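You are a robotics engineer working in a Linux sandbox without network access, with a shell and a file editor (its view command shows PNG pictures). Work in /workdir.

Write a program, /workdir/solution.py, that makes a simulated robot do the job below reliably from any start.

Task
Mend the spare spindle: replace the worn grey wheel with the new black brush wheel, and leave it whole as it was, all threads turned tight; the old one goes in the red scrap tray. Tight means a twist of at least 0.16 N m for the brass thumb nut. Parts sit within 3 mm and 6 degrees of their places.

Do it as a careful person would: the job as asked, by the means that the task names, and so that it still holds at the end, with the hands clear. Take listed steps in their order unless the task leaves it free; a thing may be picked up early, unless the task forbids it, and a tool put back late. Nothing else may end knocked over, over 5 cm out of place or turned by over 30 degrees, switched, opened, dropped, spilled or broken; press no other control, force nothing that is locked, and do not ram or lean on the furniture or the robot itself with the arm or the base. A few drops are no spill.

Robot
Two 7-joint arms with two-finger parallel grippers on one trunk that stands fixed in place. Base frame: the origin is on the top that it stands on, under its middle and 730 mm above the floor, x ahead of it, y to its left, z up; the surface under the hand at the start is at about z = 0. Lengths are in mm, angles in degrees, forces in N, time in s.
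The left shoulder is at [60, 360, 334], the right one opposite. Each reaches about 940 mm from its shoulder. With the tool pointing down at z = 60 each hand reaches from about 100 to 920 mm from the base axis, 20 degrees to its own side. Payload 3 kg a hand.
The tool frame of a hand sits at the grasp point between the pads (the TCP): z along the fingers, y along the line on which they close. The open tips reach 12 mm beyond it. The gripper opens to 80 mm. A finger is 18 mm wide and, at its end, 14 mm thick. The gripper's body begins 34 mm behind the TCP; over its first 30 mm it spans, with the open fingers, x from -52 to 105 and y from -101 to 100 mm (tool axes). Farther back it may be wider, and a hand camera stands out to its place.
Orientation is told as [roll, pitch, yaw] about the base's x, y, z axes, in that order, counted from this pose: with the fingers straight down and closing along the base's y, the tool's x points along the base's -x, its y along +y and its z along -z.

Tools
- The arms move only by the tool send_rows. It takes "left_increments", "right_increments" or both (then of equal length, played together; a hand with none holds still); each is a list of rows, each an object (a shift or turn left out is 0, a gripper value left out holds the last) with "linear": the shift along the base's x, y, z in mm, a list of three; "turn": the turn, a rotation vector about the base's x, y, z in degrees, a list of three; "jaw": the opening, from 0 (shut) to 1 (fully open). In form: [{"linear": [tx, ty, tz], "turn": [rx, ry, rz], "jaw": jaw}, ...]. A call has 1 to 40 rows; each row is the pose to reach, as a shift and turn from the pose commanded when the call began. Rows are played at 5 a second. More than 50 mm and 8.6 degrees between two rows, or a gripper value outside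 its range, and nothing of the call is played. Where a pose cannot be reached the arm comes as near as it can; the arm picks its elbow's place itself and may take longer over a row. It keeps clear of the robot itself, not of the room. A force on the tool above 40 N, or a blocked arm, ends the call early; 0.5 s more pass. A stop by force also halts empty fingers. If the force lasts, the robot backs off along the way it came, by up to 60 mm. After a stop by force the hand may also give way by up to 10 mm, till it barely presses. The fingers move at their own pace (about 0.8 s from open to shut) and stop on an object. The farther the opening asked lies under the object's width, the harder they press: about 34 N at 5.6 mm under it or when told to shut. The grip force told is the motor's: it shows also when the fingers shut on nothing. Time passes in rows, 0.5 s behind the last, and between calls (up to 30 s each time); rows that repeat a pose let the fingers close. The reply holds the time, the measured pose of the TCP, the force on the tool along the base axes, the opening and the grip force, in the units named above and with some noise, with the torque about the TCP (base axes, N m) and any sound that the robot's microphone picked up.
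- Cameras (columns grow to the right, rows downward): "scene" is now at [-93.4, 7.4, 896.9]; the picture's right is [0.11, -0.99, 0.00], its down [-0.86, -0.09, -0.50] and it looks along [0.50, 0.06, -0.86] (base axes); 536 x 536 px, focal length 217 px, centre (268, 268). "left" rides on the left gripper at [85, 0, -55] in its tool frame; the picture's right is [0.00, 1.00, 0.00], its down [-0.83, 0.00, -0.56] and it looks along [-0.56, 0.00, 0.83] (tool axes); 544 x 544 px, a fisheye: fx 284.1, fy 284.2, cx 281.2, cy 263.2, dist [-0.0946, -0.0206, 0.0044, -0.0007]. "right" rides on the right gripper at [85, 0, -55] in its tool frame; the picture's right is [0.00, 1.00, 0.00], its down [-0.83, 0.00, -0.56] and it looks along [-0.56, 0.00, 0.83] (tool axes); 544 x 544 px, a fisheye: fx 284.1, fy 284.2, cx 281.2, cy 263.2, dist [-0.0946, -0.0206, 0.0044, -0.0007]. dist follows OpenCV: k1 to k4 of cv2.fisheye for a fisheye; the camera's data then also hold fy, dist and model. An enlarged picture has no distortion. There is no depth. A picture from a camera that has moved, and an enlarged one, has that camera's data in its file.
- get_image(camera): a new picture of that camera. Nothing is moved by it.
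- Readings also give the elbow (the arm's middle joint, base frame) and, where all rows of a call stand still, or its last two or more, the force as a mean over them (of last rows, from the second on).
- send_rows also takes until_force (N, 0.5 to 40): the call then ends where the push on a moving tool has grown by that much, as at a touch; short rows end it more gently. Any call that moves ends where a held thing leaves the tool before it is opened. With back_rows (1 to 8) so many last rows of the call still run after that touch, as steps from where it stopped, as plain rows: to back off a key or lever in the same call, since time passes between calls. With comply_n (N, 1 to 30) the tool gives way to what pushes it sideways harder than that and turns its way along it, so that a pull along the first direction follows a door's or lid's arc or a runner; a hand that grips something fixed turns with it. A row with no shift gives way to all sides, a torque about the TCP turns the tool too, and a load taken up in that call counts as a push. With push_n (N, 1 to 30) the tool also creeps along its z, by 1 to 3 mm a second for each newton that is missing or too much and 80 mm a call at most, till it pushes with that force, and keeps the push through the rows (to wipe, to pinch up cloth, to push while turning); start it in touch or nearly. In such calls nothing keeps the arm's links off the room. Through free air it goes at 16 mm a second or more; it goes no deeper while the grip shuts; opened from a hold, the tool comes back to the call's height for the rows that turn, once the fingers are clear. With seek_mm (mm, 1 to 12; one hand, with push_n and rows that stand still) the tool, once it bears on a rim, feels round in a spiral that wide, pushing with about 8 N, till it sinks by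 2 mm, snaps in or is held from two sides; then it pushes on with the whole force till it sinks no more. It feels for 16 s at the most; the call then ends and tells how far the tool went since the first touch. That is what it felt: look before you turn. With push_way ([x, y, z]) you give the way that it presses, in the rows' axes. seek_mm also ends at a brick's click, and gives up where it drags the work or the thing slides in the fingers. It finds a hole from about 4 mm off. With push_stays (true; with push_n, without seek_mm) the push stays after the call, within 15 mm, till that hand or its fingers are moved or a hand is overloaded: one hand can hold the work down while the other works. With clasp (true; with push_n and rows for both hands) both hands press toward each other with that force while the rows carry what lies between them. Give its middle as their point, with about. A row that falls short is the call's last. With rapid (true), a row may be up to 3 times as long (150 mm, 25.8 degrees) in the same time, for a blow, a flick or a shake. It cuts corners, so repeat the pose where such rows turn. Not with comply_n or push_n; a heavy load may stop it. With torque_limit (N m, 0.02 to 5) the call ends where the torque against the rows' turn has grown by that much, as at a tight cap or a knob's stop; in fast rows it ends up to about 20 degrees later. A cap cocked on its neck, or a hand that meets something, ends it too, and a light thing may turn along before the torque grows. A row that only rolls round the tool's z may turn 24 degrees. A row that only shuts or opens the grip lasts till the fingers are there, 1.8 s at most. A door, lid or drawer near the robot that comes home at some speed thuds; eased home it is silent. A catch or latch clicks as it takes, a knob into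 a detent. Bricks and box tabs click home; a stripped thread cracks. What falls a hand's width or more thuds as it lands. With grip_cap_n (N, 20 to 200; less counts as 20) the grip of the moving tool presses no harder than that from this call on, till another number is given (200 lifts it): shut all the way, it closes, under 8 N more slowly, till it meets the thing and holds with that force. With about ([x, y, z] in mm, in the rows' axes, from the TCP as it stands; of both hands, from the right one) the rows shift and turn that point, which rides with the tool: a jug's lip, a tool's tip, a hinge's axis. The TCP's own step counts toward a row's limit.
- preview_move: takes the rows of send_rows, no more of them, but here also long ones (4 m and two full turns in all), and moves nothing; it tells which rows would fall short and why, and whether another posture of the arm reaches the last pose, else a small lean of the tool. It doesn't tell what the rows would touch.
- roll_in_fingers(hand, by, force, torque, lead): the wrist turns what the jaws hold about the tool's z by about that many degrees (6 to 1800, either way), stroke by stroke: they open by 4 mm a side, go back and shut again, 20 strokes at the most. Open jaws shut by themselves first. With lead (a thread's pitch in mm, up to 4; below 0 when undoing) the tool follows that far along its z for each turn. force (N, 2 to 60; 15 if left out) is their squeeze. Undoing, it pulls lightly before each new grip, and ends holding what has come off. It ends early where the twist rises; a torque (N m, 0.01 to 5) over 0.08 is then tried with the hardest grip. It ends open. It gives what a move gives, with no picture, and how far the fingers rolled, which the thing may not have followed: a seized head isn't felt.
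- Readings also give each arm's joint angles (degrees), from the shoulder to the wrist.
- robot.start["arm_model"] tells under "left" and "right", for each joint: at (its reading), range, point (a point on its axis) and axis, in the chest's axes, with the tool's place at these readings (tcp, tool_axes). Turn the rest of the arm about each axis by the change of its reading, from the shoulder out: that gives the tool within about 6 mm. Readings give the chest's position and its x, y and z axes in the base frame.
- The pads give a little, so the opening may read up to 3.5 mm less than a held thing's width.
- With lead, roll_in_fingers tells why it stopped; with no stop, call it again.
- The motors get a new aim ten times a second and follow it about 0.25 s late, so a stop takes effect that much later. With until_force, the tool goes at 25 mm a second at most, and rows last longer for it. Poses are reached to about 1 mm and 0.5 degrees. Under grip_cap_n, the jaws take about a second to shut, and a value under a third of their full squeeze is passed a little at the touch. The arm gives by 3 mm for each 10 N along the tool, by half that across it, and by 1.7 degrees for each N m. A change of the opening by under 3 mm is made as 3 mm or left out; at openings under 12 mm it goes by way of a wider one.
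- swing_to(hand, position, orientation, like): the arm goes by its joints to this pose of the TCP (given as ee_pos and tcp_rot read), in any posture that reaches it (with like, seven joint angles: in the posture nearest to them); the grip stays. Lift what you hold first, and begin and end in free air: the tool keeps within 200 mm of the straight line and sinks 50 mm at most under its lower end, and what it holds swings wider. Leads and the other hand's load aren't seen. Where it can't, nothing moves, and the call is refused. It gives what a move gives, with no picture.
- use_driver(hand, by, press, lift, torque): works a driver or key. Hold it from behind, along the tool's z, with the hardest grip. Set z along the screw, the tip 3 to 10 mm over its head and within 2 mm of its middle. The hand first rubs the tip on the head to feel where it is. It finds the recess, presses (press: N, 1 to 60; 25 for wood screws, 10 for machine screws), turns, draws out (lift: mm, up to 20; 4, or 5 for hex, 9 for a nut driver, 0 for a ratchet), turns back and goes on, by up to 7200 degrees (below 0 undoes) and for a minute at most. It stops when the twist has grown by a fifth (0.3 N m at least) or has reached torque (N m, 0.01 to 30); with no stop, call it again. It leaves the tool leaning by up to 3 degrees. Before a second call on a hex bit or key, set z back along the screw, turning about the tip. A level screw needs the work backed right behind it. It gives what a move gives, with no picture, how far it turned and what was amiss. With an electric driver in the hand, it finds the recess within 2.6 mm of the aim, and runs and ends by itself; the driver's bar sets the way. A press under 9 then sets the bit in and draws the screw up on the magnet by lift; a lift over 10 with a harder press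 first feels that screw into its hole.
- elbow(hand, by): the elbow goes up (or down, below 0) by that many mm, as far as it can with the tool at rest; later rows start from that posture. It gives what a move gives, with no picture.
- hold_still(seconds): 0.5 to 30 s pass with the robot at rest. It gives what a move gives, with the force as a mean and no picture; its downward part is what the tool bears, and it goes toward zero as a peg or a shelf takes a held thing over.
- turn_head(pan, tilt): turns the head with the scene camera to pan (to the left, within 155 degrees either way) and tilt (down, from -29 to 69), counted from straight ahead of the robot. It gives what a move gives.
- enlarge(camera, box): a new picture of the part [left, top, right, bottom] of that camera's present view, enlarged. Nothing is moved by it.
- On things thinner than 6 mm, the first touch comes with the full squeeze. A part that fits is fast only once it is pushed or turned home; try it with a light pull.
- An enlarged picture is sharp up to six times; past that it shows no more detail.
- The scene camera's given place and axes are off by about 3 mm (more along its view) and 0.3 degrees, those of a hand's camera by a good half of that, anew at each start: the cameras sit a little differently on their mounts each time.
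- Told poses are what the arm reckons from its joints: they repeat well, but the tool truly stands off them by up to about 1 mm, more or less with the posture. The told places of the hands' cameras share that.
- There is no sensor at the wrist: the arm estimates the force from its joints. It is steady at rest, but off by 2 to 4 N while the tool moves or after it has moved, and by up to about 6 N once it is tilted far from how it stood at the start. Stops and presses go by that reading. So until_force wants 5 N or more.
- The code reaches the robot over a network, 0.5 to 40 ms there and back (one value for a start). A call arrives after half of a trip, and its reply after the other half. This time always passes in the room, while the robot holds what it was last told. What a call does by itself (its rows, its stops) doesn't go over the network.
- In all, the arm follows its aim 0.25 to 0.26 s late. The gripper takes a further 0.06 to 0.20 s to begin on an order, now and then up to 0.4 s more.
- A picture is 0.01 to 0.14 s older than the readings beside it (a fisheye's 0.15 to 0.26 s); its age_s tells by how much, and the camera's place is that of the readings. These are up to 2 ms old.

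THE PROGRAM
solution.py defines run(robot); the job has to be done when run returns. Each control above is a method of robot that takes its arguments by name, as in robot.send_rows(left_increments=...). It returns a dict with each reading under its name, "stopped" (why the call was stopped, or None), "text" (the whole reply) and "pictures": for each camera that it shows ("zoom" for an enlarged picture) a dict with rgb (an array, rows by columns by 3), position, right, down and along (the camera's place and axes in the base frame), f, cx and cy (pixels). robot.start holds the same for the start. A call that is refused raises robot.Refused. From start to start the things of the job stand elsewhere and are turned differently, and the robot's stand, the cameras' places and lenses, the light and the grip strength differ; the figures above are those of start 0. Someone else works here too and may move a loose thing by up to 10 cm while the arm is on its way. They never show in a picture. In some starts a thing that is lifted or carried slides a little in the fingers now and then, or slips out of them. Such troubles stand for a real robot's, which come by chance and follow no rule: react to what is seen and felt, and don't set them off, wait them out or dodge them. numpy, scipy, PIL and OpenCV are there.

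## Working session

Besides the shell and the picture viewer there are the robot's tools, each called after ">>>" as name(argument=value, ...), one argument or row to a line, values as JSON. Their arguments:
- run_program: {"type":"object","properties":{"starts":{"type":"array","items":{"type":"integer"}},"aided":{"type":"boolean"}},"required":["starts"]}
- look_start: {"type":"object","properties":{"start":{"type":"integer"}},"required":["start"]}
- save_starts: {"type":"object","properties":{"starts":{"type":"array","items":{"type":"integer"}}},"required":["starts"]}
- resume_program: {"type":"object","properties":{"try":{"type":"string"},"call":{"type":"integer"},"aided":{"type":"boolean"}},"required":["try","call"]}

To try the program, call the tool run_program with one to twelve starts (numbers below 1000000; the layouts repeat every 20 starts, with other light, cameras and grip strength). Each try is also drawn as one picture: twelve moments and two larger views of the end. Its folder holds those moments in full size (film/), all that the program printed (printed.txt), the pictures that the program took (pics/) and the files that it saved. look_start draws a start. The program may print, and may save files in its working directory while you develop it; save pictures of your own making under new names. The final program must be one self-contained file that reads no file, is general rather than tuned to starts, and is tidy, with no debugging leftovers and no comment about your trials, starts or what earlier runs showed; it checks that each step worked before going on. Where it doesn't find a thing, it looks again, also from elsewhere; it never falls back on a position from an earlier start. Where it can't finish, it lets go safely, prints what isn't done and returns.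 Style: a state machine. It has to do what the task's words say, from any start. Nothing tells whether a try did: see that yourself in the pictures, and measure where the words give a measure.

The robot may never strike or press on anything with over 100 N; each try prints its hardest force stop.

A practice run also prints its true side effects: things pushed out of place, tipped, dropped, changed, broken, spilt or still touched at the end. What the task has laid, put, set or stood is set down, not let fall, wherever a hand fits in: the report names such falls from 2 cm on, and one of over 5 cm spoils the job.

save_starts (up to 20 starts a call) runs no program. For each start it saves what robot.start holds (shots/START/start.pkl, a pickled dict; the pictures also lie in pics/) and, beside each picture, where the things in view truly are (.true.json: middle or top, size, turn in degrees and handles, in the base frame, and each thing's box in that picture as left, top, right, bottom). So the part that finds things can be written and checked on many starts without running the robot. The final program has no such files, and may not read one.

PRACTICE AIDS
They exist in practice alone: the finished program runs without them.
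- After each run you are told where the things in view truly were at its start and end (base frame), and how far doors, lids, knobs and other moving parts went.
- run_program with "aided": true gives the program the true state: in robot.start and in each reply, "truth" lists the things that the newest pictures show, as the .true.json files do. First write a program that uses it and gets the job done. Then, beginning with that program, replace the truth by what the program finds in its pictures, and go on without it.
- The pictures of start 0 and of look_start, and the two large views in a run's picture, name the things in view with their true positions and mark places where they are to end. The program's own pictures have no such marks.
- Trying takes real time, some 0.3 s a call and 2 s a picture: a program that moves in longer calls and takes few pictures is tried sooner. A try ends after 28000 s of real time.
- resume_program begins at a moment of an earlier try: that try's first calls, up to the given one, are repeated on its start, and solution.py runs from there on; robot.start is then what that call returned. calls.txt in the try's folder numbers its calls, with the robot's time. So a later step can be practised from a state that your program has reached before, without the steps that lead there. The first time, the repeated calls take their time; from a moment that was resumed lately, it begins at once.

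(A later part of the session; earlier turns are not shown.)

```bash
cd /workdir; sed -n 420,730p src/e_job.py
```

```text
    def nut_lifts(self, top):
        """Whether the gripped nut, with its top at this height, is near the shaft's end and follows a light pull."""
        if top < SHAFT_TIP_Z + NUT.height - 3.0:
            return False
        hand, grip = self.main, at(self.axis[NUT.lean], top + NUT.grip)
        hand.play(hand.path([grip + 1.5 * UP], hand.SLIDE_STEP) * 3)
        if hand.feel_to(grip[2] + 6.0, 6.0, 1.0):
            return True
        hand.play(hand.path([grip], hand.SLIDE_STEP))
        return False

    def reach_for_nut(self):
        """Sets the open fingers round the nut on its thread. Gives the height of its top."""
        hand = self.main
        self.stand_at_spindle(NUT.lean)
        top = self.gauge_nut()
        hand.travel(at(self.axis[NUT.lean], top + 16.0), jaw=self.AJAR)
        if not hand.feel_to(top + NUT.grip, 10.0, hand.SLIDE_STEP):
            raise Trouble('the fingers met something beside the nut')
        return top

    def turn_nut(self, angle, rise):
        if self.main.roll(angle, rise):
            raise Trouble('the stroke was stopped')

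    def take_off(self):
        """Grips the uppermost part by its hub."""
        hand, part = self.main, self.part
        self.stand_at_spindle(LEAN)
        z = seated_top(part) + part.grip
        hand.travel(hand.place_for(self.axis[LEAN], SHAFT_TIP_Z + 22.0))
        if not hand.feel_to(z, 12.0, hand.SLIDE_STEP) and hand.position[2] > z + 2.0 + 2.0 * self.setbacks:
            raise Trouble('the hand met something beside the shaft')
        hand.shut_on(part)
        return self.lift_off

    def lift_off(self):
        """Draws the gripped part up the shaft and off it."""
        hand, part = self.main, self.bench.stack.pop()
        hand.held = part
        if not hand.slide(SHAFT_TIP_Z + part.height + part.grip + 6.0):
            hand.slide(seated_top(part) + part.grip + 3.0)
            hand.set_jaw(1.0)
            self.bench.stack.append(part)
            raise Trouble(f'the {part.name} sticks on the shaft')
        return self.choose

    # ---- states that move loose parts

    def park(self):
        """Stands the held part on a free place of the table, from which the main hand can take it again."""
        hand, part, bench = self.hand, self.hand.held, self.bench
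        lean = hand.lean if hand.firm else righting(part, hand.cant, (hand.lean, *LEANS))[0]
        for later_leans in ((part.lean,), PLAIN_LEANS):
            place = self.carry_to_free_place(lean, later_leans)
            if place is not None:
                break
        else:
            raise Trouble(f'no free place for the {part.name} is in reach')
        if not self.set_down(0.0):
            bench.taken.append(place)
            raise Trouble('something lies on the place')
        bench.loose[part] = at(place, part.height)
        if hand.firm:
            self.see_loose(part)
        bench.mark(part, fallen=not hand.firm)
        return self.choose

    def scrap(self):
        """Lays the worn wheel in the tray."""
        hand, bench = self.hand, self.bench
        z = TRAY_FLOOR + GREY.height + GREY.grip
        azimuths = hand.azimuth + np.arange(-180.0, 181.0, 15.0)
        ease = self.planner.carries(hand.stance, GREY, np.tile(bench.tray, (len(azimuths), 1)), azimuths, z, ('tray',))
        order = np.argsort(np.abs(azimuths - hand.azimuth) / 400.0 - ease)
        if self.carry_to([(bench.tray, azimuths[i]) for i in order if ease[i] > Planner.LEAST_EASE], z) is None:
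            stances = self.planner.stances([hand.side], bench.tray, z, [hand.lean], ('tray', GREY), hand.joints)
            if not stances:
                return self.park
            self.stand(stances, bench.tray, z)
        hand.travel(hand.place_for(bench.tray, z + HOVER))
        if self.see_tray() > 25.0:
            hand.rise()
            return self.scrap
        hand.travel(hand.place_for(bench.tray, z + HOVER))
        if not self.set_down(TRAY_FLOOR):
            hand.firm = self.setbacks % 2 == 0
            raise Trouble('the worn wheel met something over the tray')
        bench.loose[GREY] = at(bench.tray, TRAY_FLOOR + GREY.height)
        bench.mark(GREY, fallen=False)
        self.see_loose(GREY)
        self.see_tray()
        self.scrapped = bench.in_tray(bench.loose[GREY], GREY)
        return self.choose

    def pick_up(self):
        """Takes a loose part: with the main hand as it is to be fitted, or else in any way, to stand it elsewhere."""
        part, bench = self.part, self.bench
        top = bench.loose[part]
        z, stances = top[2] + part.grip, self.main_stances(part, top, [part.lean])
        if not stances or self.setbacks % 3 == 2:
            stances = self.planner.stances(self.hands, top, z, PLAIN_LEANS, (part,))
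            if not self.setbacks:
                stances.sort(key=lambda stance: stance.side != self.main.side or stance.ease < Planner.FAIR_EASE)
        elif part is not GREY:
            stances[:15] = sorted(stances[:15], key=lambda stance: self.way_to_spindle(stance, part)[1] < 0.3)
        stance, hand = self.stand(stances, top[:2], z), self.hand
        if self.see_loose(part) > 25.0:
            return self.pick_up
        hand.way_out, top = stance.place, bench.loose[part]
        hand.travel(hand.place_for(top, top[2] + part.grip + HOVER))
        view, seen = self.gauge(part, top, 12.0, (-8.0, -4.0, 0.0, 4.0, 8.0))
        if seen is None:
            bench.mark(part, fallen=True)
            raise Trouble(f'the {part.name} is not under the hand')
        top = seen if abs(seen[2] - top[2]) > (2.5 if hand is self.main else 5.0) else along_ray(view, seen, top[2])
        self.grasp(top + part.grip * UP)
        hand.rise()
        return self.choose

    # ---- states that put the spindle together

    def over_shaft(self):
        """Sets the held part's bore just over the shaft's tip. Gives the way from the TCP to its top."""
        hand, part = self.main, self.main.held
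        azimuth, ease = self.way_to_spindle(hand.stance, part)
        goals = [(self.axis[part.lean], azimuth)] if ease > Planner.LEAST_EASE else []
        if self.carry_to(goals, seated_top(part) + part.grip) is None:
            self.stand_at_spindle(part.lean)
            if part is NUT:
                hand.roll(self.STROKE, turn=hand.ROW_TURN)
        usual = -hand.place_for(np.zeros(2), part.grip)
        _, top = self.gauge(part, hand.position + usual, 10.0, np.arange(-10.0, 5.0, 2.0))
        if top is None or length((top - hand.position - usual) / [5.0, 5.0, 9.0]) > 1.0:
            hand.firm = False
            raise Trouble(f'the {part.name} has shifted in the fingers')
        offset = top - hand.position
        hand.travel(at(self.axis[part.lean], SHAFT_TIP_Z + part.height + 4.0) - offset)
        return offset

    def put_on(self):
        """Slides the held part down the shaft to its seat."""
        hand, part = self.main, self.main.held
        seat = seated_top(part) - self.over_shaft()[2]
        over = hand.aim
        for nudge in [np.zeros(3), *(1.5 * heading(np.arange(0.0, 360.0, 90.0)))]:
            if nudge.any():
                hand.travel(at(hand.aim, over[2]), over + nudge)
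            if hand.feel_to(over[2] - 12.0, 7.0, hand.TOUCH_STEP):
                break
        else:
            hand.firm = False
            raise Trouble(f'the {part.name} does not go over the shaft')
        if hand.slide(seat + 4.0):
            hand.feel_to(seat - 1.0, 6.0, hand.TOUCH_STEP)
        if hand.position[2] > seat + 11.0:
            hand.firm = False
            raise Trouble(f'the {part.name} sticks on the shaft')
        hand.set_jaw(1.0)
        self.bench.stack.append(part)
        hand.travel(at(hand.aim, max(hand.aim[2] + 15.0, SHAFT_TIP_Z)))
        _, top = self.gauge(part, at(self.axis[LEAN], seated_top(part)), 4.0, (0.0, 3.0, 6.0, 9.0), bore=False)
        if top is not None and top[2] > seated_top(part) + 5.0:
            self.bench.stack.pop()
            self.bench.loose[part] = top
            raise Trouble(f'the {part.name} is not down on its seat')
        hand.rise()
        return self.choose

    def start_nut(self):
        """Sets the nut on the shaft and turns it till a light pull no longer lifts it."""
        hand = self.main
        self.over_shaft()
        hand.feel_to(hand.aim[2] - 8.0, 5.0, 1.0)
        hand.roll(-self.STROKE, pivot=self.axis[NUT.lean], turn=12.0, push_n=5.0)
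        if hand.feel_to(hand.aim[2] + 5.0, 6.0, 1.0):
            hand.firm = self.setbacks % 2 == 0
            raise Trouble('the thread has not caught')
        hand.set_jaw(self.AJAR)
        self.bench.stack.append(NUT)
        return self.choose

    def tighten(self):
        """Runs the nut down, and twists it till the wrist has felt the twist twice over."""
        hand, fall = self.main, PITCH * self.STROKE / 360.0
        top = self.reach_for_nut()
        while top > NUT_TOP_Z + 1.0:
            share = min(1.0, (top - NUT_TOP_Z - 0.7) / fall)
            hand.roll(share * self.STROKE)
            hand.shut_on(NUT)
            self.turn_nut(-share * self.STROKE, -share * fall)
            top -= share * fall
            hand.set_jaw(self.AJAR)
        felt = 0
        for _ in range(8):
            reply = self.link.call('roll_in_fingers', hand=hand.side, by=180.0, force=40.0, torque=self.TWIST,
                                   lead=PITCH)
            hand.take_stock()
            felt = felt + 1 if 'twist' in (reply['stopped'] or '') else 0
            if felt == 2:
                self.tight = True
                hand.set_jaw(1.0)
                return self.choose
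        raise Trouble('the nut has not come tight')

    def inspect(self):
        """Checks that the nut is as low as it was, and that the worn wheel still lies in the tray."""
        bench = self.bench
        self.stand_at_spindle(NUT.lean)
        excess = self.gauge_nut() - NUT_TOP_Z
        if excess > 1.5:
            self.tight = False
            raise Trouble(f'the nut stands {excess:.1f} mm too high')
        self.stand_to_see(bench.loose[GREY], GREY)
        self.see_tray()
        self.scrapped, self.inspected = False, True
        self.see_loose(GREY)
        self.scrapped = bench.in_tray(bench.loose[GREY], GREY)
        return self.choose

    # ---- states for parts that have slipped out of the fingers

    def search(self):
        """Looks for a part that is not where it was known to be, till a view shows something like it."""
        part, at_spindle = self.part, length(self.hand.aim[:2] - self.bench.spindle) < 120.0
        self.bench.mark(part, fallen=True)
        self.link.call('hold_still', seconds=2.0)
        if at_spindle and self.spot_on_spindle(part):
            return self.choose
        for shot in self.search_views():
            if self.spot_flat(part, *shot, (0.0, PLATE_HEIGHT)) or self.spot_anyhow(part, *shot):
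                return self.choose
        if self.spot_on_spindle(part):
            return self.choose
        self.bench.false_leads.clear()
        raise (DeadEnd if self.setbacks else Trouble)(f'the {part.name} is not seen')

    def examine(self):
        """Makes out how a part lies, and whether it can stay there."""
        part, bench = self.part, self.bench
        bench.hemmed_in.discard(part)
        try:
            top, axis = bench.settled(part, *self.look_round(part))
        except Trouble:
            bench.false_leads.append((part, bench.loose.pop(part)))
            raise
        bench.false_leads.clear()
        bench.loose[part], upright = top, axis[2] > 0.985
        if part is GREY:
            self.scrapped = abs(axis[2]) > 0.9 and bench.in_tray(top, part)
        if upright and bench.on_shaft(top, part):
            del bench.loose[part]
            bench.stack.append(part)
        elif not (part is GREY and self.scrapped or upright and self.planner.room(part, at(top, 0.0)) > 5.0):
            if part.disc_colour and axis[2] < -0.35:
                raise (DeadEnd if self.setbacks else Trouble)(f'the {part.name} lies upside down')
            self.lie = top - axis * (-3.0 if part.disc_colour else part.hub_height / 2), axis
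            return self.fetch
        bench.mark(part, fallen=False)
        return self.choose

    def fetch(self):
        """Takes a part that does not lie flat and free, so as to set it down the better.

        Where the hand has no room for that, the spindle has to be cleared first.
        """
        part, (point, axis), bench = self.part, self.lie, self.bench
        stances = self.planner.rightings(part, point, axis)
        if bench.stack and not stances:
            bench.hemmed_in.add(part)
            return self.choose
        stance = self.stand(stances, point[:2], point[2])
        hand, point = self.hand, point + stance.shift
        hand.way_out = stance.place
        hand.travel(hand.place_for(point, min(point[2] + HOVER + part.radius, CARRY_Z)), jaw=stance.jaw)
        self.grasp(point, axis)
        hand.rise()
        return self.choose

    # ---- states for when things go wrong, and for the end

    def recover(self):
        """Gets the hand clear after a step that went wrong."""
        hand = self.hand
        if not hand.held:
            hand.set_jaw(min(1.0, (hand.width + 16.0) / 80.0))
        if hand.aim[2] < CARRY_Z - 15.0:
            at_shaft = length(hand.aim[:2] - self.bench.spindle) < 20.0
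            hand.slide(CARRY_Z - 10.0 if at_shaft else hand.aim[2] + 15.0)
        hand.rise()
        return self.choose

    def finish(self):
        """Puts down what is held, takes the hands clear, and tells what is not done."""
        for step in (self.recover, self.park, lambda: self.set_down(0.0), self.rest_arms):
            try:
                if self.hand.held or step in (self.recover, self.rest_arms):
                    step()
            except Trouble as trouble:
                print(f'finish: {trouble}')
        undone = [f'the {part.name} is not on the spindle' for part in MENDED if part not in self.bench.stack]
        if not self.scrapped:
            undone.append('the worn wheel is not in the tray')
        if not self.tight:
            undone.append('the nut is not tight')
        print('Not done: ' + '; '.join(undone) if undone else 'The spindle is mended.')


def run(robot):
    Job(robot).run()
```

```bash
cd /workdir; cat src/b_vision.py
```

```text
# ---------------------------------------------------------------------------- seeing

class View:
    """A picture and the camera that took it."""

    def __init__(self, picture, shift=0.0):
        self.picture = picture
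        self.rgb = picture['rgb'].astype(np.float32)
        self.position = np.array(picture['position']) + shift
        self.axes = np.array([picture['right'], picture['down'], picture['along']])

    def pixels(self, points):
        """Columns and rows at which points show."""
        picture = self.picture
        x, y, z = np.moveaxis((points - self.position) @ self.axes.T, -1, 0)
        if picture.get('model') == 'fisheye':
            aside = np.hypot(x, y) + 1e-9
            angle = np.arctan2(aside, z)
            scale = angle * np.polyval([*picture['dist'][::-1], 1.0], np.minimum(angle, 1.3) ** 2) / aside
        else:
            scale = 1.0 / np.maximum(z, 1e-3)
        return np.stack([picture['cx'] + picture['f'] * x * scale,
                         picture['cy'] + picture.get('fy', picture['f']) * y * scale], -1)

    def grain(self, point):
        """How many mm of a level plane one pixel covers there."""
        corners = self.pixels(point + np.array([[0.0, 0.0, 0.0], [1.0, 0.0, 0.0], [0.0, 1.0, 0.0]]))
        return abs(np.linalg.det(corners[1:] - corners[0]) + 1e-9) ** -0.5

    def sample(self, image, points):
        """The values of an image of this view at a table of points; 0 where they are out of view."""
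        where = np.clip(self.pixels(points) - 0.5, -9.0, 9999.0).astype(np.float32)
        return cv2.remap(image, where, None, cv2.INTER_LINEAR)

    def box_round(self, centre, half):
        """The square of this picture that shows a level square round a point."""
        corners = self.pixels(centre + half * np.array([[1, 1, 0], [1, -1, 0], [-1, 1, 0], [-1, -1, 0]]))
        size = min(self.rgb.shape[:2])
        side = float(np.clip(np.ptp(corners, axis=0).max(), size / 6, size * 0.7))
        left, top = np.clip(self.pixels(centre) - side / 2, 0, size - side - 1)
        return [int(left), int(top), int(left + side), int(top + side)]


class Plan:
    """A level square as a view shows it, drawn to scale: rows along x, columns along y."""

    def __init__(self, view, centre, half, finest, coarsest=None):
        grain = view.grain(centre)
        self.step = float(np.clip(0.8 * grain, finest, coarsest or 4.0 * finest))
        ticks = np.arange(-int(half / self.step), int(half / self.step) + 1) * self.step
        self.points = centre + at(np.stack(np.meshgrid(ticks, ticks, indexing='ij'), -1), 0.0)
        smooth = cv2.GaussianBlur(view.rgb, (0, 0), max(0.5, 0.45 * self.step / grain))
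        self.logs = np.log(view.sample(smooth, self.points) + 3.0)
        self.seen = view.sample(np.ones(smooth.shape[:2], np.float32), self.points) > 0.99
        self.lit = self.seen & (self.logs[..., 1] > np.log(25.0)) & (self.logs.max(-1) < np.log(250.0))

    def cells(self, points):
        """Columns and rows of this plan that lie under points."""
        return ((points - self.points[0, 0])[..., 1::-1] / self.step).astype(np.float32)

    @cached_property
    def tones(self):
        """Colours against the table's, which takes out the light and the camera's cast."""
        red, green, blue = np.moveaxis(cv2.GaussianBlur(self.logs, (0, 0), 0.8), -1, 0)
        tones = np.stack([red - green, blue - green, green], -1)
        hues = tones[self.lit][:, :2]
        if len(hues) < 100:
            raise Trouble('the place is out of view')
        table = np.median(hues[hues[:, 0] <= np.quantile(hues[:, 0], 0.25)], 0)
        for _ in range(4):
            near = length((hues - table) / TABLE.spread[:2]) < 1.0
            table = hues[near].mean(0) if near.any() else table
        tones[..., :2] -= table
        weight = self.seen * np.exp(-0.5 * length(tones[..., :2] / TABLE.spread[:2]) ** 4) + 1e-6
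        reach = int(110.0 / self.step) | 1
        tones[..., 2] -= np.average(green, weights=weight)
        tones[..., 2] -= cv2.blur(weight * tones[..., 2], (reach, reach)) / (cv2.blur(weight, (reach, reach)) + 0.1)
        return tones

    def like(self, colour):
        """From 0 to 1: how like this colour each point is."""
        like = np.exp(-0.35 * length((self.tones - colour.mean) / colour.spread) ** 2)
        glare = 0.8 * colour.glares * np.clip((np.exp(self.logs[..., 0]) - 238.0) / 14.0, 0.0, 1.0)
        return self.seen * np.maximum(like, glare)

    def table(self):
        return np.clip((self.like(TABLE) - 0.3) / 0.35, 0.0, 1.0).astype(np.float32)

    def _polar(self, radius):
        ticks = np.arange(-int(radius / self.step) - 3, int(radius / self.step) + 4) * self.step
        offsets = ticks[:, None] + 1j * ticks[None, :]
        return np.abs(offsets), np.angle(offsets)

    def zone(self, values, inner, outer):
        """The mean of the values in a ring round each point."""
        distance, _ = self._polar(outer)
        ring = (distance >= inner) & (distance <= outer)
        return signal.fftconvolve(values, ring / ring.sum(), 'same')

    @cached_property
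    def edges(self):
        """Complex numbers: how clear an edge is at each point, and twice the angle of the slope across it."""
        along_x, along_y = (ndimage.gaussian_filter(self.logs, (1, 1, 0), order) for order in ((1, 0, 0), (0, 1, 0)))
        slope = along_x + 1j * along_y
        edges = (slope ** 2).sum(-1) / ((np.abs(slope) ** 2).sum(-1) + 0.03 ** 2)
        return (edges * ndimage.binary_erosion(self.seen, iterations=3)).astype(np.complex64)

    def rings(self, radii):
        """From 0 to 1 for each radius: how much of such a circle round each point is an edge."""
        for radius in radii:
            distance, angle = self._polar(radius)
            ring = np.exp(-0.5 * ((distance - radius) / (0.7 * self.step)) ** 2)
            yield signal.fftconvolve(self.edges, ring * np.exp(-2j * angle) / ring.sum(), 'same').real

    def support(self, strokes, shifts):
        """For each shift of these strokes (pairs of points): how many mm of them follow edges, less those that miss."""
        way = (strokes[:, 1] - strokes[:, 0]) @ [1.0, 1j, 0.0] + 1e-6
        cells = self.cells(strokes.mean(1)[:, None] + at(shifts, 0.0))
        edges = cv2.remap(self.edges[..., None].view(np.float32), cells, None, cv2.INTER_LINEAR) @ [1.0, 1j]
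        return -(way.conj() ** 2 / abs(way) @ edges).real - 0.25 * abs(way).sum()

    def best(self, scores, centre, reach, allowed=None):
        """The highest peak of the scores that is within reach of the centre and allowed, and its point."""
        scores = np.where(length(self.points[..., :2] - centre[:2]) <= reach, scores, -np.inf)
        peaks = scores == ndimage.maximum_filter(scores, 9)
        order = np.argsort(-scores[peaks])[:200]
        scores, points = scores[peaks][order], self.points[peaks][order]
        if allowed:
            scores = np.where(allowed(points), scores, 0.0)
        return scores.max(), points[scores.argmax()]


def spot_part(view, part, centre, reach, allowed=None):
    """Seeks a part that lies flat with its top at the centre's height, by outline and colours: score and place."""
    plan = Plan(view, centre, reach + part.radius + 25.0, 0.7)
    outline, bore = plan.rings((part.hub, BORE_RADIUS))
    marks = [0.6 * outline + 0.4 * bore, plan.zone(plan.like(part.hub_colour), BORE_RADIUS + 2.0, part.hub - 2.0)]
    if part.disc_colour:
        marks.append(plan.zone(plan.like(part.disc_colour), part.hub + 8.0, DISC_RADIUS - 7.0))
    else:
        marks.append(0.25 + plan.zone(plan.table(), part.hub + 8.0, part.hub + 16.0))
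    scores = np.prod(np.clip(marks, 0.0, 1.0), 0) ** (1 / 3) * np.clip(marks[0] / 0.45, 0.0, 1.0)
    return plan.best(scores, centre, reach, allowed)


def spot_patch(view, part, centre, reach, vacant):
    """Seeks a part that lies anyhow, as a patch of its colours and size where the table should be vacant."""
    plan = Plan(view, centre, reach + part.radius + 25.0, 1.2)
    clear = vacant(along_ray(view, plan.points[1::3, 1::3], 0.0)).astype(np.float32)
    strange = cv2.resize(clear, plan.seen.shape) * plan.seen * (1.0 - plan.table())
    like = strange * np.clip(np.max([plan.like(body[1]) for body in part.bodies], 0) / 0.4, 0.25, 1.0)
    size = np.hypot(part.radius, part.height / 2) + 2.0
    edge_on = sum(2.0 * radius * (lower - upper) for radius, _, upper, lower in part.bodies)
    filled = np.clip(plan.zone(like, 0.0, size) * np.pi * size ** 2 / edge_on, 0.0, 1.0)
    alone = np.clip(1.0 - 2.5 * plan.zone(strange, size + 3.0, size + 15.0), 0.0, 1.0)
    return plan.best(filled * alone * (0.8 + 0.2 * plan.zone(like, 0.0, size / 2)), centre, reach)


def spot_spindle(view, centre, reach, allowed=None):
    """Seeks the nut on top of the mop, with the table round that: score and place."""
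    nut = Plan(view, at(centre, NUT_TOP_Z), reach + 90.0, 1.5)
    mop = Plan(view, at(centre, seated_top(MOP) - HUB_HEIGHT), reach + 90.0, nut.step, nut.step)
    marks = [0.2 + next(nut.rings((NUT.hub,))), nut.zone(nut.like(BRASS), BORE_RADIUS + 2.0, NUT.hub - 2.0),
             next(mop.rings((DISC_RADIUS,))), mop.zone(mop.like(CALICO), 36.0, DISC_RADIUS - 3.0),
             1.5 * mop.zone(mop.table(), DISC_RADIUS + 6.0, DISC_RADIUS + 30.0)]
    return nut.best(np.prod(np.clip(marks, 0.0, 1.0), 0) ** 0.25, centre, reach, allowed)


def spot_tray(view, centre, reach):
    """Seeks the red square, of which a part may be hidden: score, place and yaw."""
    plan = Plan(view, centre, reach + 130.0, 2.5)
    red = np.clip((plan.tones[..., 0] - 0.35) / 0.2, 0.0, 1.0) * (plan.tones[..., 1] > -0.15)
    evidence = red * plan.seen - plan.table()
    ticks = np.arange(-int(145.0 / plan.step), int(145.0 / plan.step) + 1) * plan.step
    offsets = at(np.stack(np.meshgrid(ticks, ticks, indexing='ij'), -1), 0.0)
    found = []
    for yaw in np.arange(-45.0, 45.0, 5.0):
        out = np.maximum(np.abs(offsets @ heading(yaw)), np.abs(offsets @ heading(yaw + 90.0))) - TRAY_HALF
        inside, outside = (out < 0.0) & (out > -20.0), (out > 6.0) & (out < 22.0)
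        marks = [signal.fftconvolve(evidence, band / band.sum(), 'same') for band in (inside, outside)]
        found.append((*plan.best(np.sqrt(np.maximum(marks[0], 0.0) * np.maximum(-marks[1], 0.0)), centre, reach), yaw))
    return best_of(found)


def spot_edges(views):
    """The table's far, left and right edges, as most of these views show them."""
    found = []
    for view in views:
        plan = Plan(view, TABLE_MIDDLE, 850.0, 5.0)
        pieces, _ = ndimage.label(ndimage.binary_opening(plan.table() * plan.lit > 0.5, iterations=2))
        sizes = np.bincount(pieces[pieces > 0], minlength=1)
        top = plan.points[(sizes[pieces] > 0.25 * sizes.max()) & (plan.points[..., 0] > 250.0)]
        found.append(np.quantile(top[:, [0, 1, 1]] * [1, 1, -1], 0.998, 0) if len(top) else np.zeros(3))
    return np.median(found, 0) * [1, 1, -1]


def spot_leaflet(views, edges):
    """Seeks the leaflet as a shape that hides the table: its foot and yaw, or None for the foot."""
    plans = [Plan(view, TABLE_MIDDLE, 850.0, 5.0) for view in views]
    maps = [np.dstack([plan.table() * plan.lit, plan.lit]).astype(np.float32) for plan in plans]

    def table_at(feet, yaw, spots):
        """How much table shows at spots given as (back from the foot, across, up)."""
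        points = at(feet, 0.0)[:, None] + np.array(spots) @ np.array([heading(yaw), heading(yaw + 90.0), UP])
        table, lit = sum(cv2.remap(image, plan.cells(along_ray(view, points, 0.0)), None, cv2.INTER_LINEAR).sum(1)
                         for view, plan, image in zip(views, plans, maps)).T
        return (table + 0.5) / (lit + 1.0)

    slant, across = LEAFLET_SLANT / LEAFLET_HEIGHT, np.linspace(-1.0, 1.0, 15) * (LEAFLET_HALF - 8.0)
    face = [(slant * up, side, up) for up in (6.0, 15.0) for side in across]
    face += [(slant * up, side, up) for up in (30.0, 50.0, 70.0, 90.0) for side in across[[0, -1]]]
    front = [(back, side, 0.0) for back in (-7.0, -16.0) for side in across]
    flanks = [(slant * up, way * (LEAFLET_HALF + out), up) for up in (0.0, 15.0, 30.0, 50.0) for way in (-1, 1)
              for out in (8.0, 20.0)]
    feet = np.array(list(itertools.product(np.arange(250.0, edges[0] - 80.0, 5.0), np.arange(edges[2], edges[1], 8.0))))
    best = (0.3, None, 0.0)
    for yaw in np.arange(-45.0, 46.0, 3.0):
        scores = (table_at(feet, yaw, front) + table_at(feet, yaw, flanks)) / 2 - 1.5 * table_at(feet, yaw, face)
        best = best_of([best, (scores.max(), feet[scores.argmax()], yaw)])
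    return best[1:]


def gauge_top(view, part, guess, reach, rises=(0.0,), bore=True):
    """Measures the middle of a part's top from the edges of hub and bore: (share of edge found, point).

    It lies within reach of the guess, and is sought at these heights over it. Its distance from the camera comes
    from its size.
    """
    circles = (part.hub, BORE_RADIUS) if bore else (part.hub,)

    def at_rise(rise):
        centre = guess + rise * UP
        plan = Plan(view, centre, reach + part.hub + 4.0, 0.4)
        return plan.best(sum(plan.rings(circles)), centre, reach)

    _, top = best_of(map(at_rise, rises))
    smooth = cv2.GaussianBlur(view.rgb, (0, 0), 0.8) / 100.0
    spokes = np.tile(heading(np.arange(0.0, 360.0, 4.0)), (len(circles), 1))
    radii = np.repeat(circles, len(spokes) // len(circles))
    slack = max(0.12, 0.5 * view.grain(top)) + 0.2 * (part is NUT) * (radii == part.hub)
    for window in (1.5, 0.8):
        steps = np.linspace(-window, window, 31)
        points = top + (radii[:, None] + steps)[..., None] * spokes[:, None]
        contrast = length(np.gradient(ndimage.gaussian_filter1d(view.sample(smooth, points), 1.0, axis=1), axis=1))
        peak = contrast.argmax(1)
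        clear = (peak > 0) & (peak < len(steps) - 1) & (contrast.max(1) > 0.04 * window / 15 / view.grain(top) / 3)
        rays = points[np.arange(len(peak)), peak] - view.position

        def misfit(middle):
            edge = view.position + rays * (middle[2] - view.position[2]) / rays[:, 2:]
            return ((length(edge - middle) - radii) / slack)[clear]

        if clear.sum() < 20:
            return 0.0, top
        top = optimize.least_squares(misfit, top, loss='cauchy').x
    return np.sum(np.abs(misfit(top)) < 1.5) / len(radii), top


def along_ray(view, points, z):
    """The points at height z that show where these do."""
    return view.position + (points - view.position) * (z - view.position[2]) / (points[..., 2:] - view.position[2])


def showing_rims(part, top, turn, eye):
    """The rims of a part with its top there, turned so, as far as they show from an eye: short strokes."""
    circles = {(radius, depth) for radius, _, *depths in part.bodies for depth in depths}
    circles |= {(BORE_RADIUS, 0.0), (BORE_RADIUS, part.height)}
    ring = heading(np.arange(0.0, 360.0, 10.0)[:, None] + [-5.0, 5.0])
    strokes = np.vstack([radius * ring - depth * UP for radius, depth in circles])
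    rays = strokes[:, :1] + np.geomspace(1.0, 70.0, 9)[:, None] * ((eye - top) @ turn) / length(eye - top)
    aside, depth = length(rays[..., :2]), -rays[..., 2]
    hidden = np.any([(aside < radius) & (depth > upper) & (depth < lower) for radius, _, upper, lower in part.bodies],
                    (0, 2))
    return top + strokes[~hidden] @ turn.T


def fit_pose(views, part, guess, floors):
    """How a part lies near the guess on one of these levels, by its rims in several views: score, top and axis.

    A pose is the place of the part's middle and a level rotation vector.
    """
    coarse, fine = ([Plan(view, guess, 2.0 * part.radius + 20.0, part.radius / cells) for view in views]
                    for cells in (16.0, 45.0))

    def placed(pose):
        turn = Rotation.from_rotvec([*pose[3:], 0.0], degrees=True).as_matrix()
        return pose[:3] + turn[:, 2] * part.height / 2, turn

    def support(pose, plans, shifts=np.zeros((1, 2))):
        return sum(plan.support(along_ray(view, showing_rims(part, *placed(pose), view.position), guess[2]), shifts)
                   for view, plan in zip(views, plans))

    def refine(pose, plans):
        corners = pose + plans[0].step * np.vstack([np.zeros(5), np.diag([1.0, 1.0, 2.0, *[90.0 / part.radius] * 2])])
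        return optimize.minimize(lambda trial: -support(trial, plans)[0], pose, method='Nelder-Mead',
                                 options={'initial_simplex': corners, 'maxfev': 150})

    ticks = np.linspace(-0.75, 0.75, 21) * part.radius
    shifts, hopefuls = np.array(list(itertools.product(ticks, ticks))), []
    for tilt in np.arange(0.0, 91.0 if part.reversible else 181.0, 22.5):
        sine, cosine, found = np.sin(np.radians(tilt)), np.cos(np.radians(tilt)), []
        z = max(radius * sine + (depth - part.height / 2) * cosine
                for radius, _, *depths in part.bodies for depth in depths)
        for floor, way in itertools.product(floors, np.linspace(0.0, 360.0, int(24 * sine) + 1, endpoint=False)):
            pose = np.r_[guess[:2], floor + z, tilt * heading(way)[:2]]
            scores = support(pose, coarse, shifts)
            found.append((scores.max(), pose + np.r_[shifts[scores.argmax()], 0.0, 0.0, 0.0]))
        hopefuls += ranked(found)[:2]
    best = min((refine(refine(pose, coarse).x, fine) for pose in hopefuls), key=lambda fit: fit.fun)
    top, turn = placed(best.x)
    return -best.fun / len(views) / (2.0 * np.pi * part.radius), top, turn[:, 2]


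def sight_axis(sightings):
    """From the nut's top as seen in several poses: where its axis is, and how the camera is off on its mount.

    A sighting is a view, the tool's axes and the point seen. All lines of sight have to meet at the nut's height.
    """
    def misfit(unknown):
        gaps = []
        for view, tool, point in sightings:
            shift = tool @ unknown[2:]
            gaps += [*(along_ray(view, point, NUT_TOP_Z - shift[2]) + shift)[:2] - unknown[:2],
                     0.3 * (point[2] + shift[2] - NUT_TOP_Z)]
        return gaps

    unknown = optimize.least_squares(misfit, np.r_[sightings[0][2][:2], 0.0, 0.0, 0.0]).x
    return unknown[:2], unknown[2:]
```

```bash
cd /workdir; cat src/d_hand.py; cat dev/dbg.py; cat dev/x_slip3.py; cat dev/ed.py dev/sl.sh dev/sumlog.sh
```

```text
# ---------------------------------------------------------------------------- moving

class Link:
    """Calls the robot and keeps its newest readings."""

    def __init__(self, robot):
        self.robot, self.readings = robot, dict(robot.start)

    def call(self, name, **arguments):
        try:
            reply = getattr(self.robot, name)(**arguments)
        except self.robot.Refused as refusal:
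            raise Trouble(f'{name} was refused ({refusal})') from refusal
        self.readings.update(reply)
        return reply

    def picture(self, camera, box=None):
        if box is None:
            return self.call('get_image', camera=camera)['pictures'][camera]
        return self.call('enlarge', camera=camera, box=box)['pictures']['zoom']


class Hand:
    """One hand and its camera. Its commanded pose is a place (aim), an azimuth and a lean."""

    ROW_TURN, ROW_ROLL, MOST_ROWS = 8.0, 23.0, 40
    FREE_STEP, CARRY_STEP, SLIDE_STEP, TOUCH_STEP = 40.0, 25.0, 5.0, 1.5

    def __init__(self, link, side, arm):
        self.link, self.side, self.arm = link, side, arm
        self.held = None
        self.firm = True                # the held part sits squarely in the fingers
        self.cant = -UP                 # its axis in the tool frame
        self.azimuth = self.lean = 0.0
        self.skew = np.eye(3)           # how the tool is turned from what azimuth and lean say
        self.take_stock()
        self.way_out = None             # where it has to pass CARRY_Z on its way up
        self.lens = link.robot.start['pictures'][side]
        view = View(self.lens)
        self.mount = (view.position - self.position) @ self.tool, view.axes @ self.tool
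        self.camera_shift = np.zeros(3)

    def reading(self, name):
        return np.array(self.link.readings[f'{self.side}_{name}'], float)

    position = property(lambda self: self.reading('ee_pos'))
    joints = property(lambda self: self.reading('joint angles'))
    width = property(lambda self: float(self.reading('width')))
    resting = property(lambda self: np.abs(self.joints - Arm.REST).max() < 25.0 and self.position[2] > 600.0)
    square = property(lambda self: np.allclose(self.skew, np.eye(3)))
    pose = property(lambda self: np.r_[self.aim, self.azimuth, self.lean])
    stance = property(lambda self: Stance(self.side, self.azimuth, self.lean, self.aim[:2], self.joints))

    @property
    def tool(self):
        return Rotation.from_euler('xyz', self.reading('tcp_rot'), degrees=True).as_matrix() @ FINGERS_DOWN

    def axes(self, pose):
        return tool_axes(pose[3], pose[4]) @ self.skew

    def take_stock(self):
        """Takes the measured pose as the commanded one, as the robot does after a stop."""
        self.aim, self.aim_tool = self.position, self.tool
        self.azimuth += wrapped(bearing(np.cross(UP, self.tool[:, 1])) - self.azimuth)
        if length(turn_between(self.tool, self.axes(self.pose))) > self.ROW_TURN:
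            self.skew = tool_axes(self.azimuth, self.lean).T @ self.tool

    def adopt(self, stance):
        """Counts azimuth and lean as the stance does, in which the hand stands."""
        self.azimuth, self.lean, self.skew = stance.azimuth, stance.lean, np.eye(3)

    def place_for(self, xy, z):
        """Where the TCP stands to hold a hub at xy."""
        return at(grip_place(xy, self.azimuth, self.lean), z)

    def grips(self, part):
        return -4.0 < self.width - 2.0 * part.hub < 2.5 if self.firm else self.width > 5.0

    def check_hold(self, reply):
        if self.held and ('left the tool' in (reply['stopped'] or '') or not self.grips(self.held)):
            part, self.held = self.held, None
            self.take_stock()
            raise Trouble(f'the {part.name} slipped out')

    def path(self, targets, step, turn=ROW_TURN):
        """Poses, a step apart, along straight lines through the targets: places, with or without azimuth and lean."""
        poses = [self.pose]
        for target in targets:
            goal = np.hstack([np.r_[target], poses[-1][len(np.r_[target]):]])
            change = goal - poses[-1]
            count = np.ceil(max(length(change[:3]) / step, length(change[3:]) / turn, 1e-6))
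            poses += list(np.linspace(poses[-1], goal, int(count) + 1)[1:])
        return poses[1:]

    def play(self, poses, jaw=None, **options):
        """Plays the poses, and tells why the robot stopped short of the last, if it did."""
        if length(turn_between(self.aim_tool, self.axes(self.pose))) > 0.5:
            poses = [self.pose] + poses
        for first in range(0, len(poses), self.MOST_ROWS):
            batch, start = poses[first:first + self.MOST_ROWS], self.aim
            rows = [{'linear': (pose[:3] - start).tolist(), **({} if jaw is None else {'jaw': jaw}),
                     'turn': turn_between(self.aim_tool, self.axes(pose)).tolist()} for pose in batch]
            reply = self.link.call('send_rows', **{f'{self.side}_increments': rows}, **options)
            self.aim, (self.azimuth, self.lean) = batch[-1][:3], batch[-1][3:]
            self.aim_tool = self.axes(batch[-1])
            self.check_hold(reply)
            if reply['stopped']:
                if 'as far along as the tool got' in reply['stopped']:
                    way = (self.aim - start) / length(self.aim - start)
                    self.aim = start + way * ((self.position - start) @ way)
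                else:
                    self.take_stock()
                return reply['stopped']
            if 'push_n' in options:
                self.aim = at(self.aim, self.position[2])
            if length(self.position - self.aim) > 7.0 or length(turn_between(self.tool, self.aim_tool)) > 4.0:
                self.take_stock()
                raise Trouble(f'the {self.side} hand fell short of its pose')
        return None

    def can_follow(self, *targets):
        """Whether the robot agrees to go through these targets, which keep the lean."""
        rows = [{'linear': (pose[:3] - self.aim).tolist(), 'turn': [0.0, 0.0, float(pose[3] - self.azimuth)]}
                for pose in self.path(targets, 120.0, 30.0)]
        reply = self.link.call('preview_move', **{f'{self.side}_increments': rows})
        return not any('fall short' in name for name in reply)

    def travel(self, *targets, jaw=None):
        """Goes through free air."""
        stopped = self.play(self.path(targets, self.CARRY_STEP if self.held else self.FREE_STEP), jaw)
        if stopped:
            raise Trouble(f'the {self.side} hand was stopped on its way ({stopped})')
        self.aim = self.aim + 0.3 * (self.position - self.aim)

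    def rise(self, z=CARRY_Z):
        """Goes up clear of whatever it is at."""
        way = []
        if self.way_out is not None and self.aim[2] < CARRY_Z - HOVER:
            way += [at(self.aim, max(self.aim[2], min(self.aim[2] + HOVER, 110.0))), at(self.way_out, CARRY_Z)]
        self.way_out = None
        last = way[-1] if way else self.aim
        if last[2] < z - 1.0:
            way.append(at(last, z))
        if way:
            self.travel(*way)

    def feel_to(self, z, force, step):
        """Goes straight up or down, unless it meets this force. Tells whether it got there."""
        return not self.play(self.path([at(self.aim, z)], step), until_force=force)

    def lower_to(self, z):
        """Goes down, the last of the way slowly, till it is there or touches something. Tells where it got."""
        if self.feel_to(z + 4.0, 8.0, self.SLIDE_STEP):
            self.feel_to(z, 6.0, self.TOUCH_STEP)
        return self.position[2]

    def slide(self, z):
        """Goes up or down the shaft, and tries a little aside where it catches. Tells whether it got there."""
        middle, back = self.aim, 1.5 * np.sign(self.aim[2] - z)
        for aside, way in zip(np.linspace(0.6, 1.6, 8), itertools.count(0.0, 135.0)):
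            if self.feel_to(z, 14.0, self.SLIDE_STEP):
                return True
            self.play(self.path([at(middle + aside * heading(way), self.aim[2] + back)], self.SLIDE_STEP))
        self.play(self.path([at(middle, self.aim[2])], self.SLIDE_STEP))
        return False

    def roll(self, angle, rise=0.0, pivot=None, turn=ROW_ROLL, **options):
        """Turns the upright tool round its own axis or round an upright one at the pivot."""
        poses = self.path([(self.aim + rise * UP, self.azimuth + angle)], self.FREE_STEP, turn)
        if pivot is not None:
            arm = at(self.aim, 0.0) - at(pivot, 0.0)
            for pose in poses:
                pose[:3] += about_up(pose[3] - self.azimuth) @ arm - arm
        return self.play(poses, **options)

    def set_jaw(self, jaw):
        if jaw > 0.0:
            self.held = None
        self.play([self.pose] * 2, jaw)

    def shut_on(self, part, axis=None):
        """Shuts the fingers on the hub of a part that lies flat, or anyhow on one that lies with this axis."""
        self.firm, self.cant = axis is None, self.tool.T @ (UP if axis is None else axis)
        self.set_jaw(0.0)
        if not self.grips(part):
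            raise Trouble(f'the fingers missed the {part.name}')

    def swing(self, joints):
        """Goes by the joints to a posture. Tells whether it got there."""
        position, tool = (value[0] for value in self.arm.forward(joints[None])[:2])
        angles = Rotation.from_matrix(tool @ FINGERS_DOWN).as_euler('xyz', degrees=True)
        reply = self.link.call('swing_to', hand=self.side, position=position.tolist(), orientation=angles.tolist(),
                               like=joints.tolist())
        self.take_stock()
        self.skew = tool_axes(self.azimuth, self.lean).T @ self.tool
        self.check_hold(reply)
        if reply['stopped'] or length(self.position - position) > 7.0:
            return False
        self.aim, self.aim_tool = position, tool
        return True

    def look(self, centre, half=None):
        """A view with the hand's camera: the whole, or enlarged on a level square round a point."""
        self.check_hold(self.link.call('hold_still', seconds=0.5))
        right, down, along = self.mount[1] @ self.tool.T
        shift = self.tool @ self.camera_shift
        whole = View({**self.lens, 'position': self.position + self.tool @ self.mount[0],
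                      'right': right, 'down': down, 'along': along}, shift)
        return View(self.link.picture(self.side, half and whole.box_round(centre, half)), shift)


# ======== development harness ========
import time as _time, pickle as _pickle, traceback as _tb, builtins as _b
_LOG=open('log.txt','w'); _T={}; _N=[0]; _J=[None]; _DATA=[]
np.set_printoptions(precision=1,suppress=True,linewidth=200)
def _log(*a): _b.print(*a,file=_LOG,flush=True)
def print(*a): _b.print(*a); _log('!!',*a)
def _true(name):
    t=_T.get(name)
    return None if t is None else (np.array([*t['centre'][:2],t['foot_top_z'][1]]),t['tilt'])
_call=Link.call
def _dcall(self,name,**k):
    _N[0]+=1
    try: r=_call(self,name,**k)
    except Trouble as e: _log('  #%d'%_N[0],name,'REFUSED',e); _N[0]-=0; raise
    t=r.get('truth')
    if t and r.get('pictures'):
        _T.update({x['name']:x for x in (t['things'] if isinstance(t,dict) else t)})
    if name in('send_rows','swing_to','roll_in_fingers'):
        side=k.get('hand') or ('left' if 'left_increments' in k else 'right')
        ex=[l for l in r['text'].split('\n') if not l.startswith(('left_','right_','chest','head','clock','left joints','right joints','taken'))]
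        opt={a:b for a,b in k.items() if a in('until_force','push_n','torque_limit','seek_mm')}
        _log('  #%d %.0fs %s %s'%(_N[0],r['clock'],name[:4],side[0]),opt or '','p',r[side+'_ee_pos'],'F',r[side+'_ft_force'],'w',r[side+'_width'],'ff',r[side+'_finger_force'],('q',[round(x) for x in r[side+'_joint angles']],'dq',round(np.abs(np.array(k['like'])-r[side+'_joint angles']).max())) if name=='swing_to' else '',' | '.join(e[:130] for e in ex if not e.startswith('stops so far') or r['stopped']))
    elif name=='preview_move' and any('short' in x for x in r): _log('  #%d preview'%_N[0],r['text'][:200])
    return r
Link.call=_dcall
def _wrap_seen(name):
    f=globals()[name]
    def g(view,part,centre,*a,**k):
        t=_time.process_time(); out=f(view,part,centre,*a,**k); tr=_true(part.name)
        _log('    %s #%d %s %.2f'%(name,_N[0],part.name,out[0]),out[1],'err',tr and out[1]-tr[0],'tilt',tr and tr[1],'%.1fs'%(_time.process_time()-t))
        _DATA.append(dict(png=cv2.imencode('.png',view.picture['rgb'][...,::-1])[1] if _J[0].now in('search',) or out[0]<0.6 else None,f=name,call=_N[0],part=part.name,pic={a:b for a,b in view.picture.items() if a!='rgb'},pos=view.position,centre=centre,args=[x for x in a if not callable(x)],out=out,truth=dict(_T),state=_J[0].now,held=bool(_J[0].hand.held),tool=_J[0].hand.tool,tcp=_J[0].hand.position))
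        return out
    globals()[name]=g
_wrap_seen('gauge_top'); _wrap_seen('spot_part'); _wrap_seen('spot_patch')
_fp=fit_pose
def _png(v): return dict(png=cv2.imencode('.png',v.picture['rgb'][...,::-1])[1],pic={a:b for a,b in v.picture.items() if a!='rgb'},pos=v.position)
def fit_pose(views,part,guess,floors):
    out=_fp(views,part,guess,floors); t=_T.get(part.name)
    _log('!! fit_pose #%d %s %.2f'%(_N[0],part.name,out[0]),out[1]-out[2]*part.height/2,'tilt %.0f bearing %.0f'%(np.degrees(np.arccos(out[2][2])),bearing(out[2])),'true',t and (t['centre'],t['tilt']))
    _DATA.append(dict(f='fit_pose',views=[_png(v) for v in views],part=part.name,guess=guess,out=out,truth=dict(_T),call=_N[0])); return out
_st=spot_tray
def spot_tray(view,centre,reach):
    out=_st(view,centre,reach); t=_T.get('spindle scrap')
    _log('    spot_tray #%d %.2f'%(_N[0],out[0]),out[1],out[2],'err',t and out[1][:2]-t['top'][:2]); return out
def _wrap_state(name):
    f=getattr(Job,name)
    def g(self):
        self.now=name; _log('== %s %s t=%.0f call %d'%(name,self.part and self.part.name,self.link.readings['clock'],_N[0])); return f(self)
    g.__name__=name; setattr(Job,name,g)
for _n in 'survey sight_shaft lay_out undo_nut take_off lift_off park scrap pick_up put_on start_nut tighten inspect search examine fetch recover finish'.split(): _wrap_state(_n)
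_rec=Job.recover
def _recover(self):
    out=_rec(self)
    if _T and self.part is not None and not self.hand.held and self.now!='finish':
        r=self.link.robot.get_image(camera=self.hand.side); _N[0]+=1
        for x in (r['truth']['things'] if isinstance(r['truth'],dict) else r['truth']):
            if x['name']==self.part.name: _log('!! TRUTH',x['name'],x['centre'],'tilt',x['tilt'],x['foot_top_z'],'hand',self.hand.position)
    return out
_recover.__name__='recover'; Job.recover=_recover
def run(robot):
    j=_J[0]=Job(robot); j.now=''
    try: j.run()
    except Exception: _b.print(_tb.format_exc()[-900:]); _log(_tb.format_exc())
    _pickle.dump(_DATA,open('data.pkl','wb'))

# ======== forced slips at random times after a lift ========
CHANCE=0.3; MAXN=4
_play=Hand.play; _S=dict(n=0,dice=None,due=None,lift=False)
def _slipping(self,poses,jaw=None,**options):
    j=_J[0]; part=self.held; now=self.link.readings['clock']
    if self is j.hand and not part: _S['lift']=False; _S['due']=None
    if part and not _S['lift']:
        if _S['dice'] is None: _S['dice']=np.random.default_rng(int(abs(j.bench.spindle[0]*1e6))%100000)
        _S['lift']=True; d=_S['dice']
        _S['due']=now+d.uniform(0.5,11) if d.random()<CHANCE and _S['n']<MAXN and j.now!='finish' else None
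    if part and jaw is None and _S['due'] is not None and 'push_n' not in options and length(turn_between(self.aim_tool,self.axes(self.pose)))<0.5:
        k=max(0,int((_S['due']-now)/0.2))
        if k<min(len(poses),36):
            poses=poses[:k+4]
            rows=[{'linear':(p[:3]-self.aim).tolist(),'turn':turn_between(self.aim_tool,self.axes(p)).tolist()} for p in poses]; rows[k]['jaw']=min(1.0,(self.width+9.0)/80)
            r=self.link.call('send_rows',**{self.side+'_increments':rows},**options)
            self.held=None; self.azimuth=poses[-1][3]; self.take_stock(); _S['n']+=1; _S['due']=None
            raise Trouble('forced slip %s r %.0f z %.0f'%(part.name,length(poses[k][:2]-j.bench.spindle),poses[k][2]))
    return _play(self,poses,jaw,**options)
Hand.play=_slipping
def sub(p,old,new):
    s=open(p).read(); assert s.count(old)==1,(p,old,s.count(old)); open(p,'w').write(s.replace(old,new))
def between(p,a,b,new):
    s=open(p).read(); i=s.index(a); j=s.index(b,i); open(p,'w').write(s[:i]+new+s[j:])
F='/workdir/src/a_facts.py'; J='/workdir/src/e_job.py'; P='/workdir/src/c_plan.py'; V='/workdir/src/b_vision.py'; H='/workdir/src/d_hand.py'
#!/bin/bash
cd /workdir; dev/sumlog.sh $1 ${2:-30} | grep -v 'TRUTH brass thumb nut .*164.0\] tilt 0' | sed 's/!! //; s/brass thumb //; s/ brush wheel//; s/clamp //; s/calico //; s/red spacer/spacer/; s/worn grey wheel/grey/; s/\.0\b//g; s/ hand \[.*//; s/ bearing -\?[0-9]*//; s/  */ /g; s/ refused:0//; s/ dq>15:[0-9]*//; s/ heldswing:[0-9]*//; s/ 40N:0//; s/ leant:0//' | grep -v '^TRUTH' 
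#!/bin/bash
# usage: sumlog.sh 015
cd /workdir
for d in $(ls -d runs/$1_start* | sort -V); do
  echo "--- $d  $(grep '^==' $d/log.txt | tail -1 | cut -d' ' -f2- | sed 's/.* t=/t=/')  refused:$(grep -c REFUSED $d/log.txt) dq>15:$(grep -o "'dq', [0-9]*" $d/log.txt | awk '$2>15' | wc -l) heldswing:$(grep ' swin ' $d/log.txt | grep -c 'ff [1-9][0-9]') 40N:$(grep -c 'passed its limit' $d/log.txt) leant:$(grep -c 'leant' $d/log.txt)"
  grep '^!!\|Error' $d/log.txt | cut -c1-170 | head -${2:-12}
done
```

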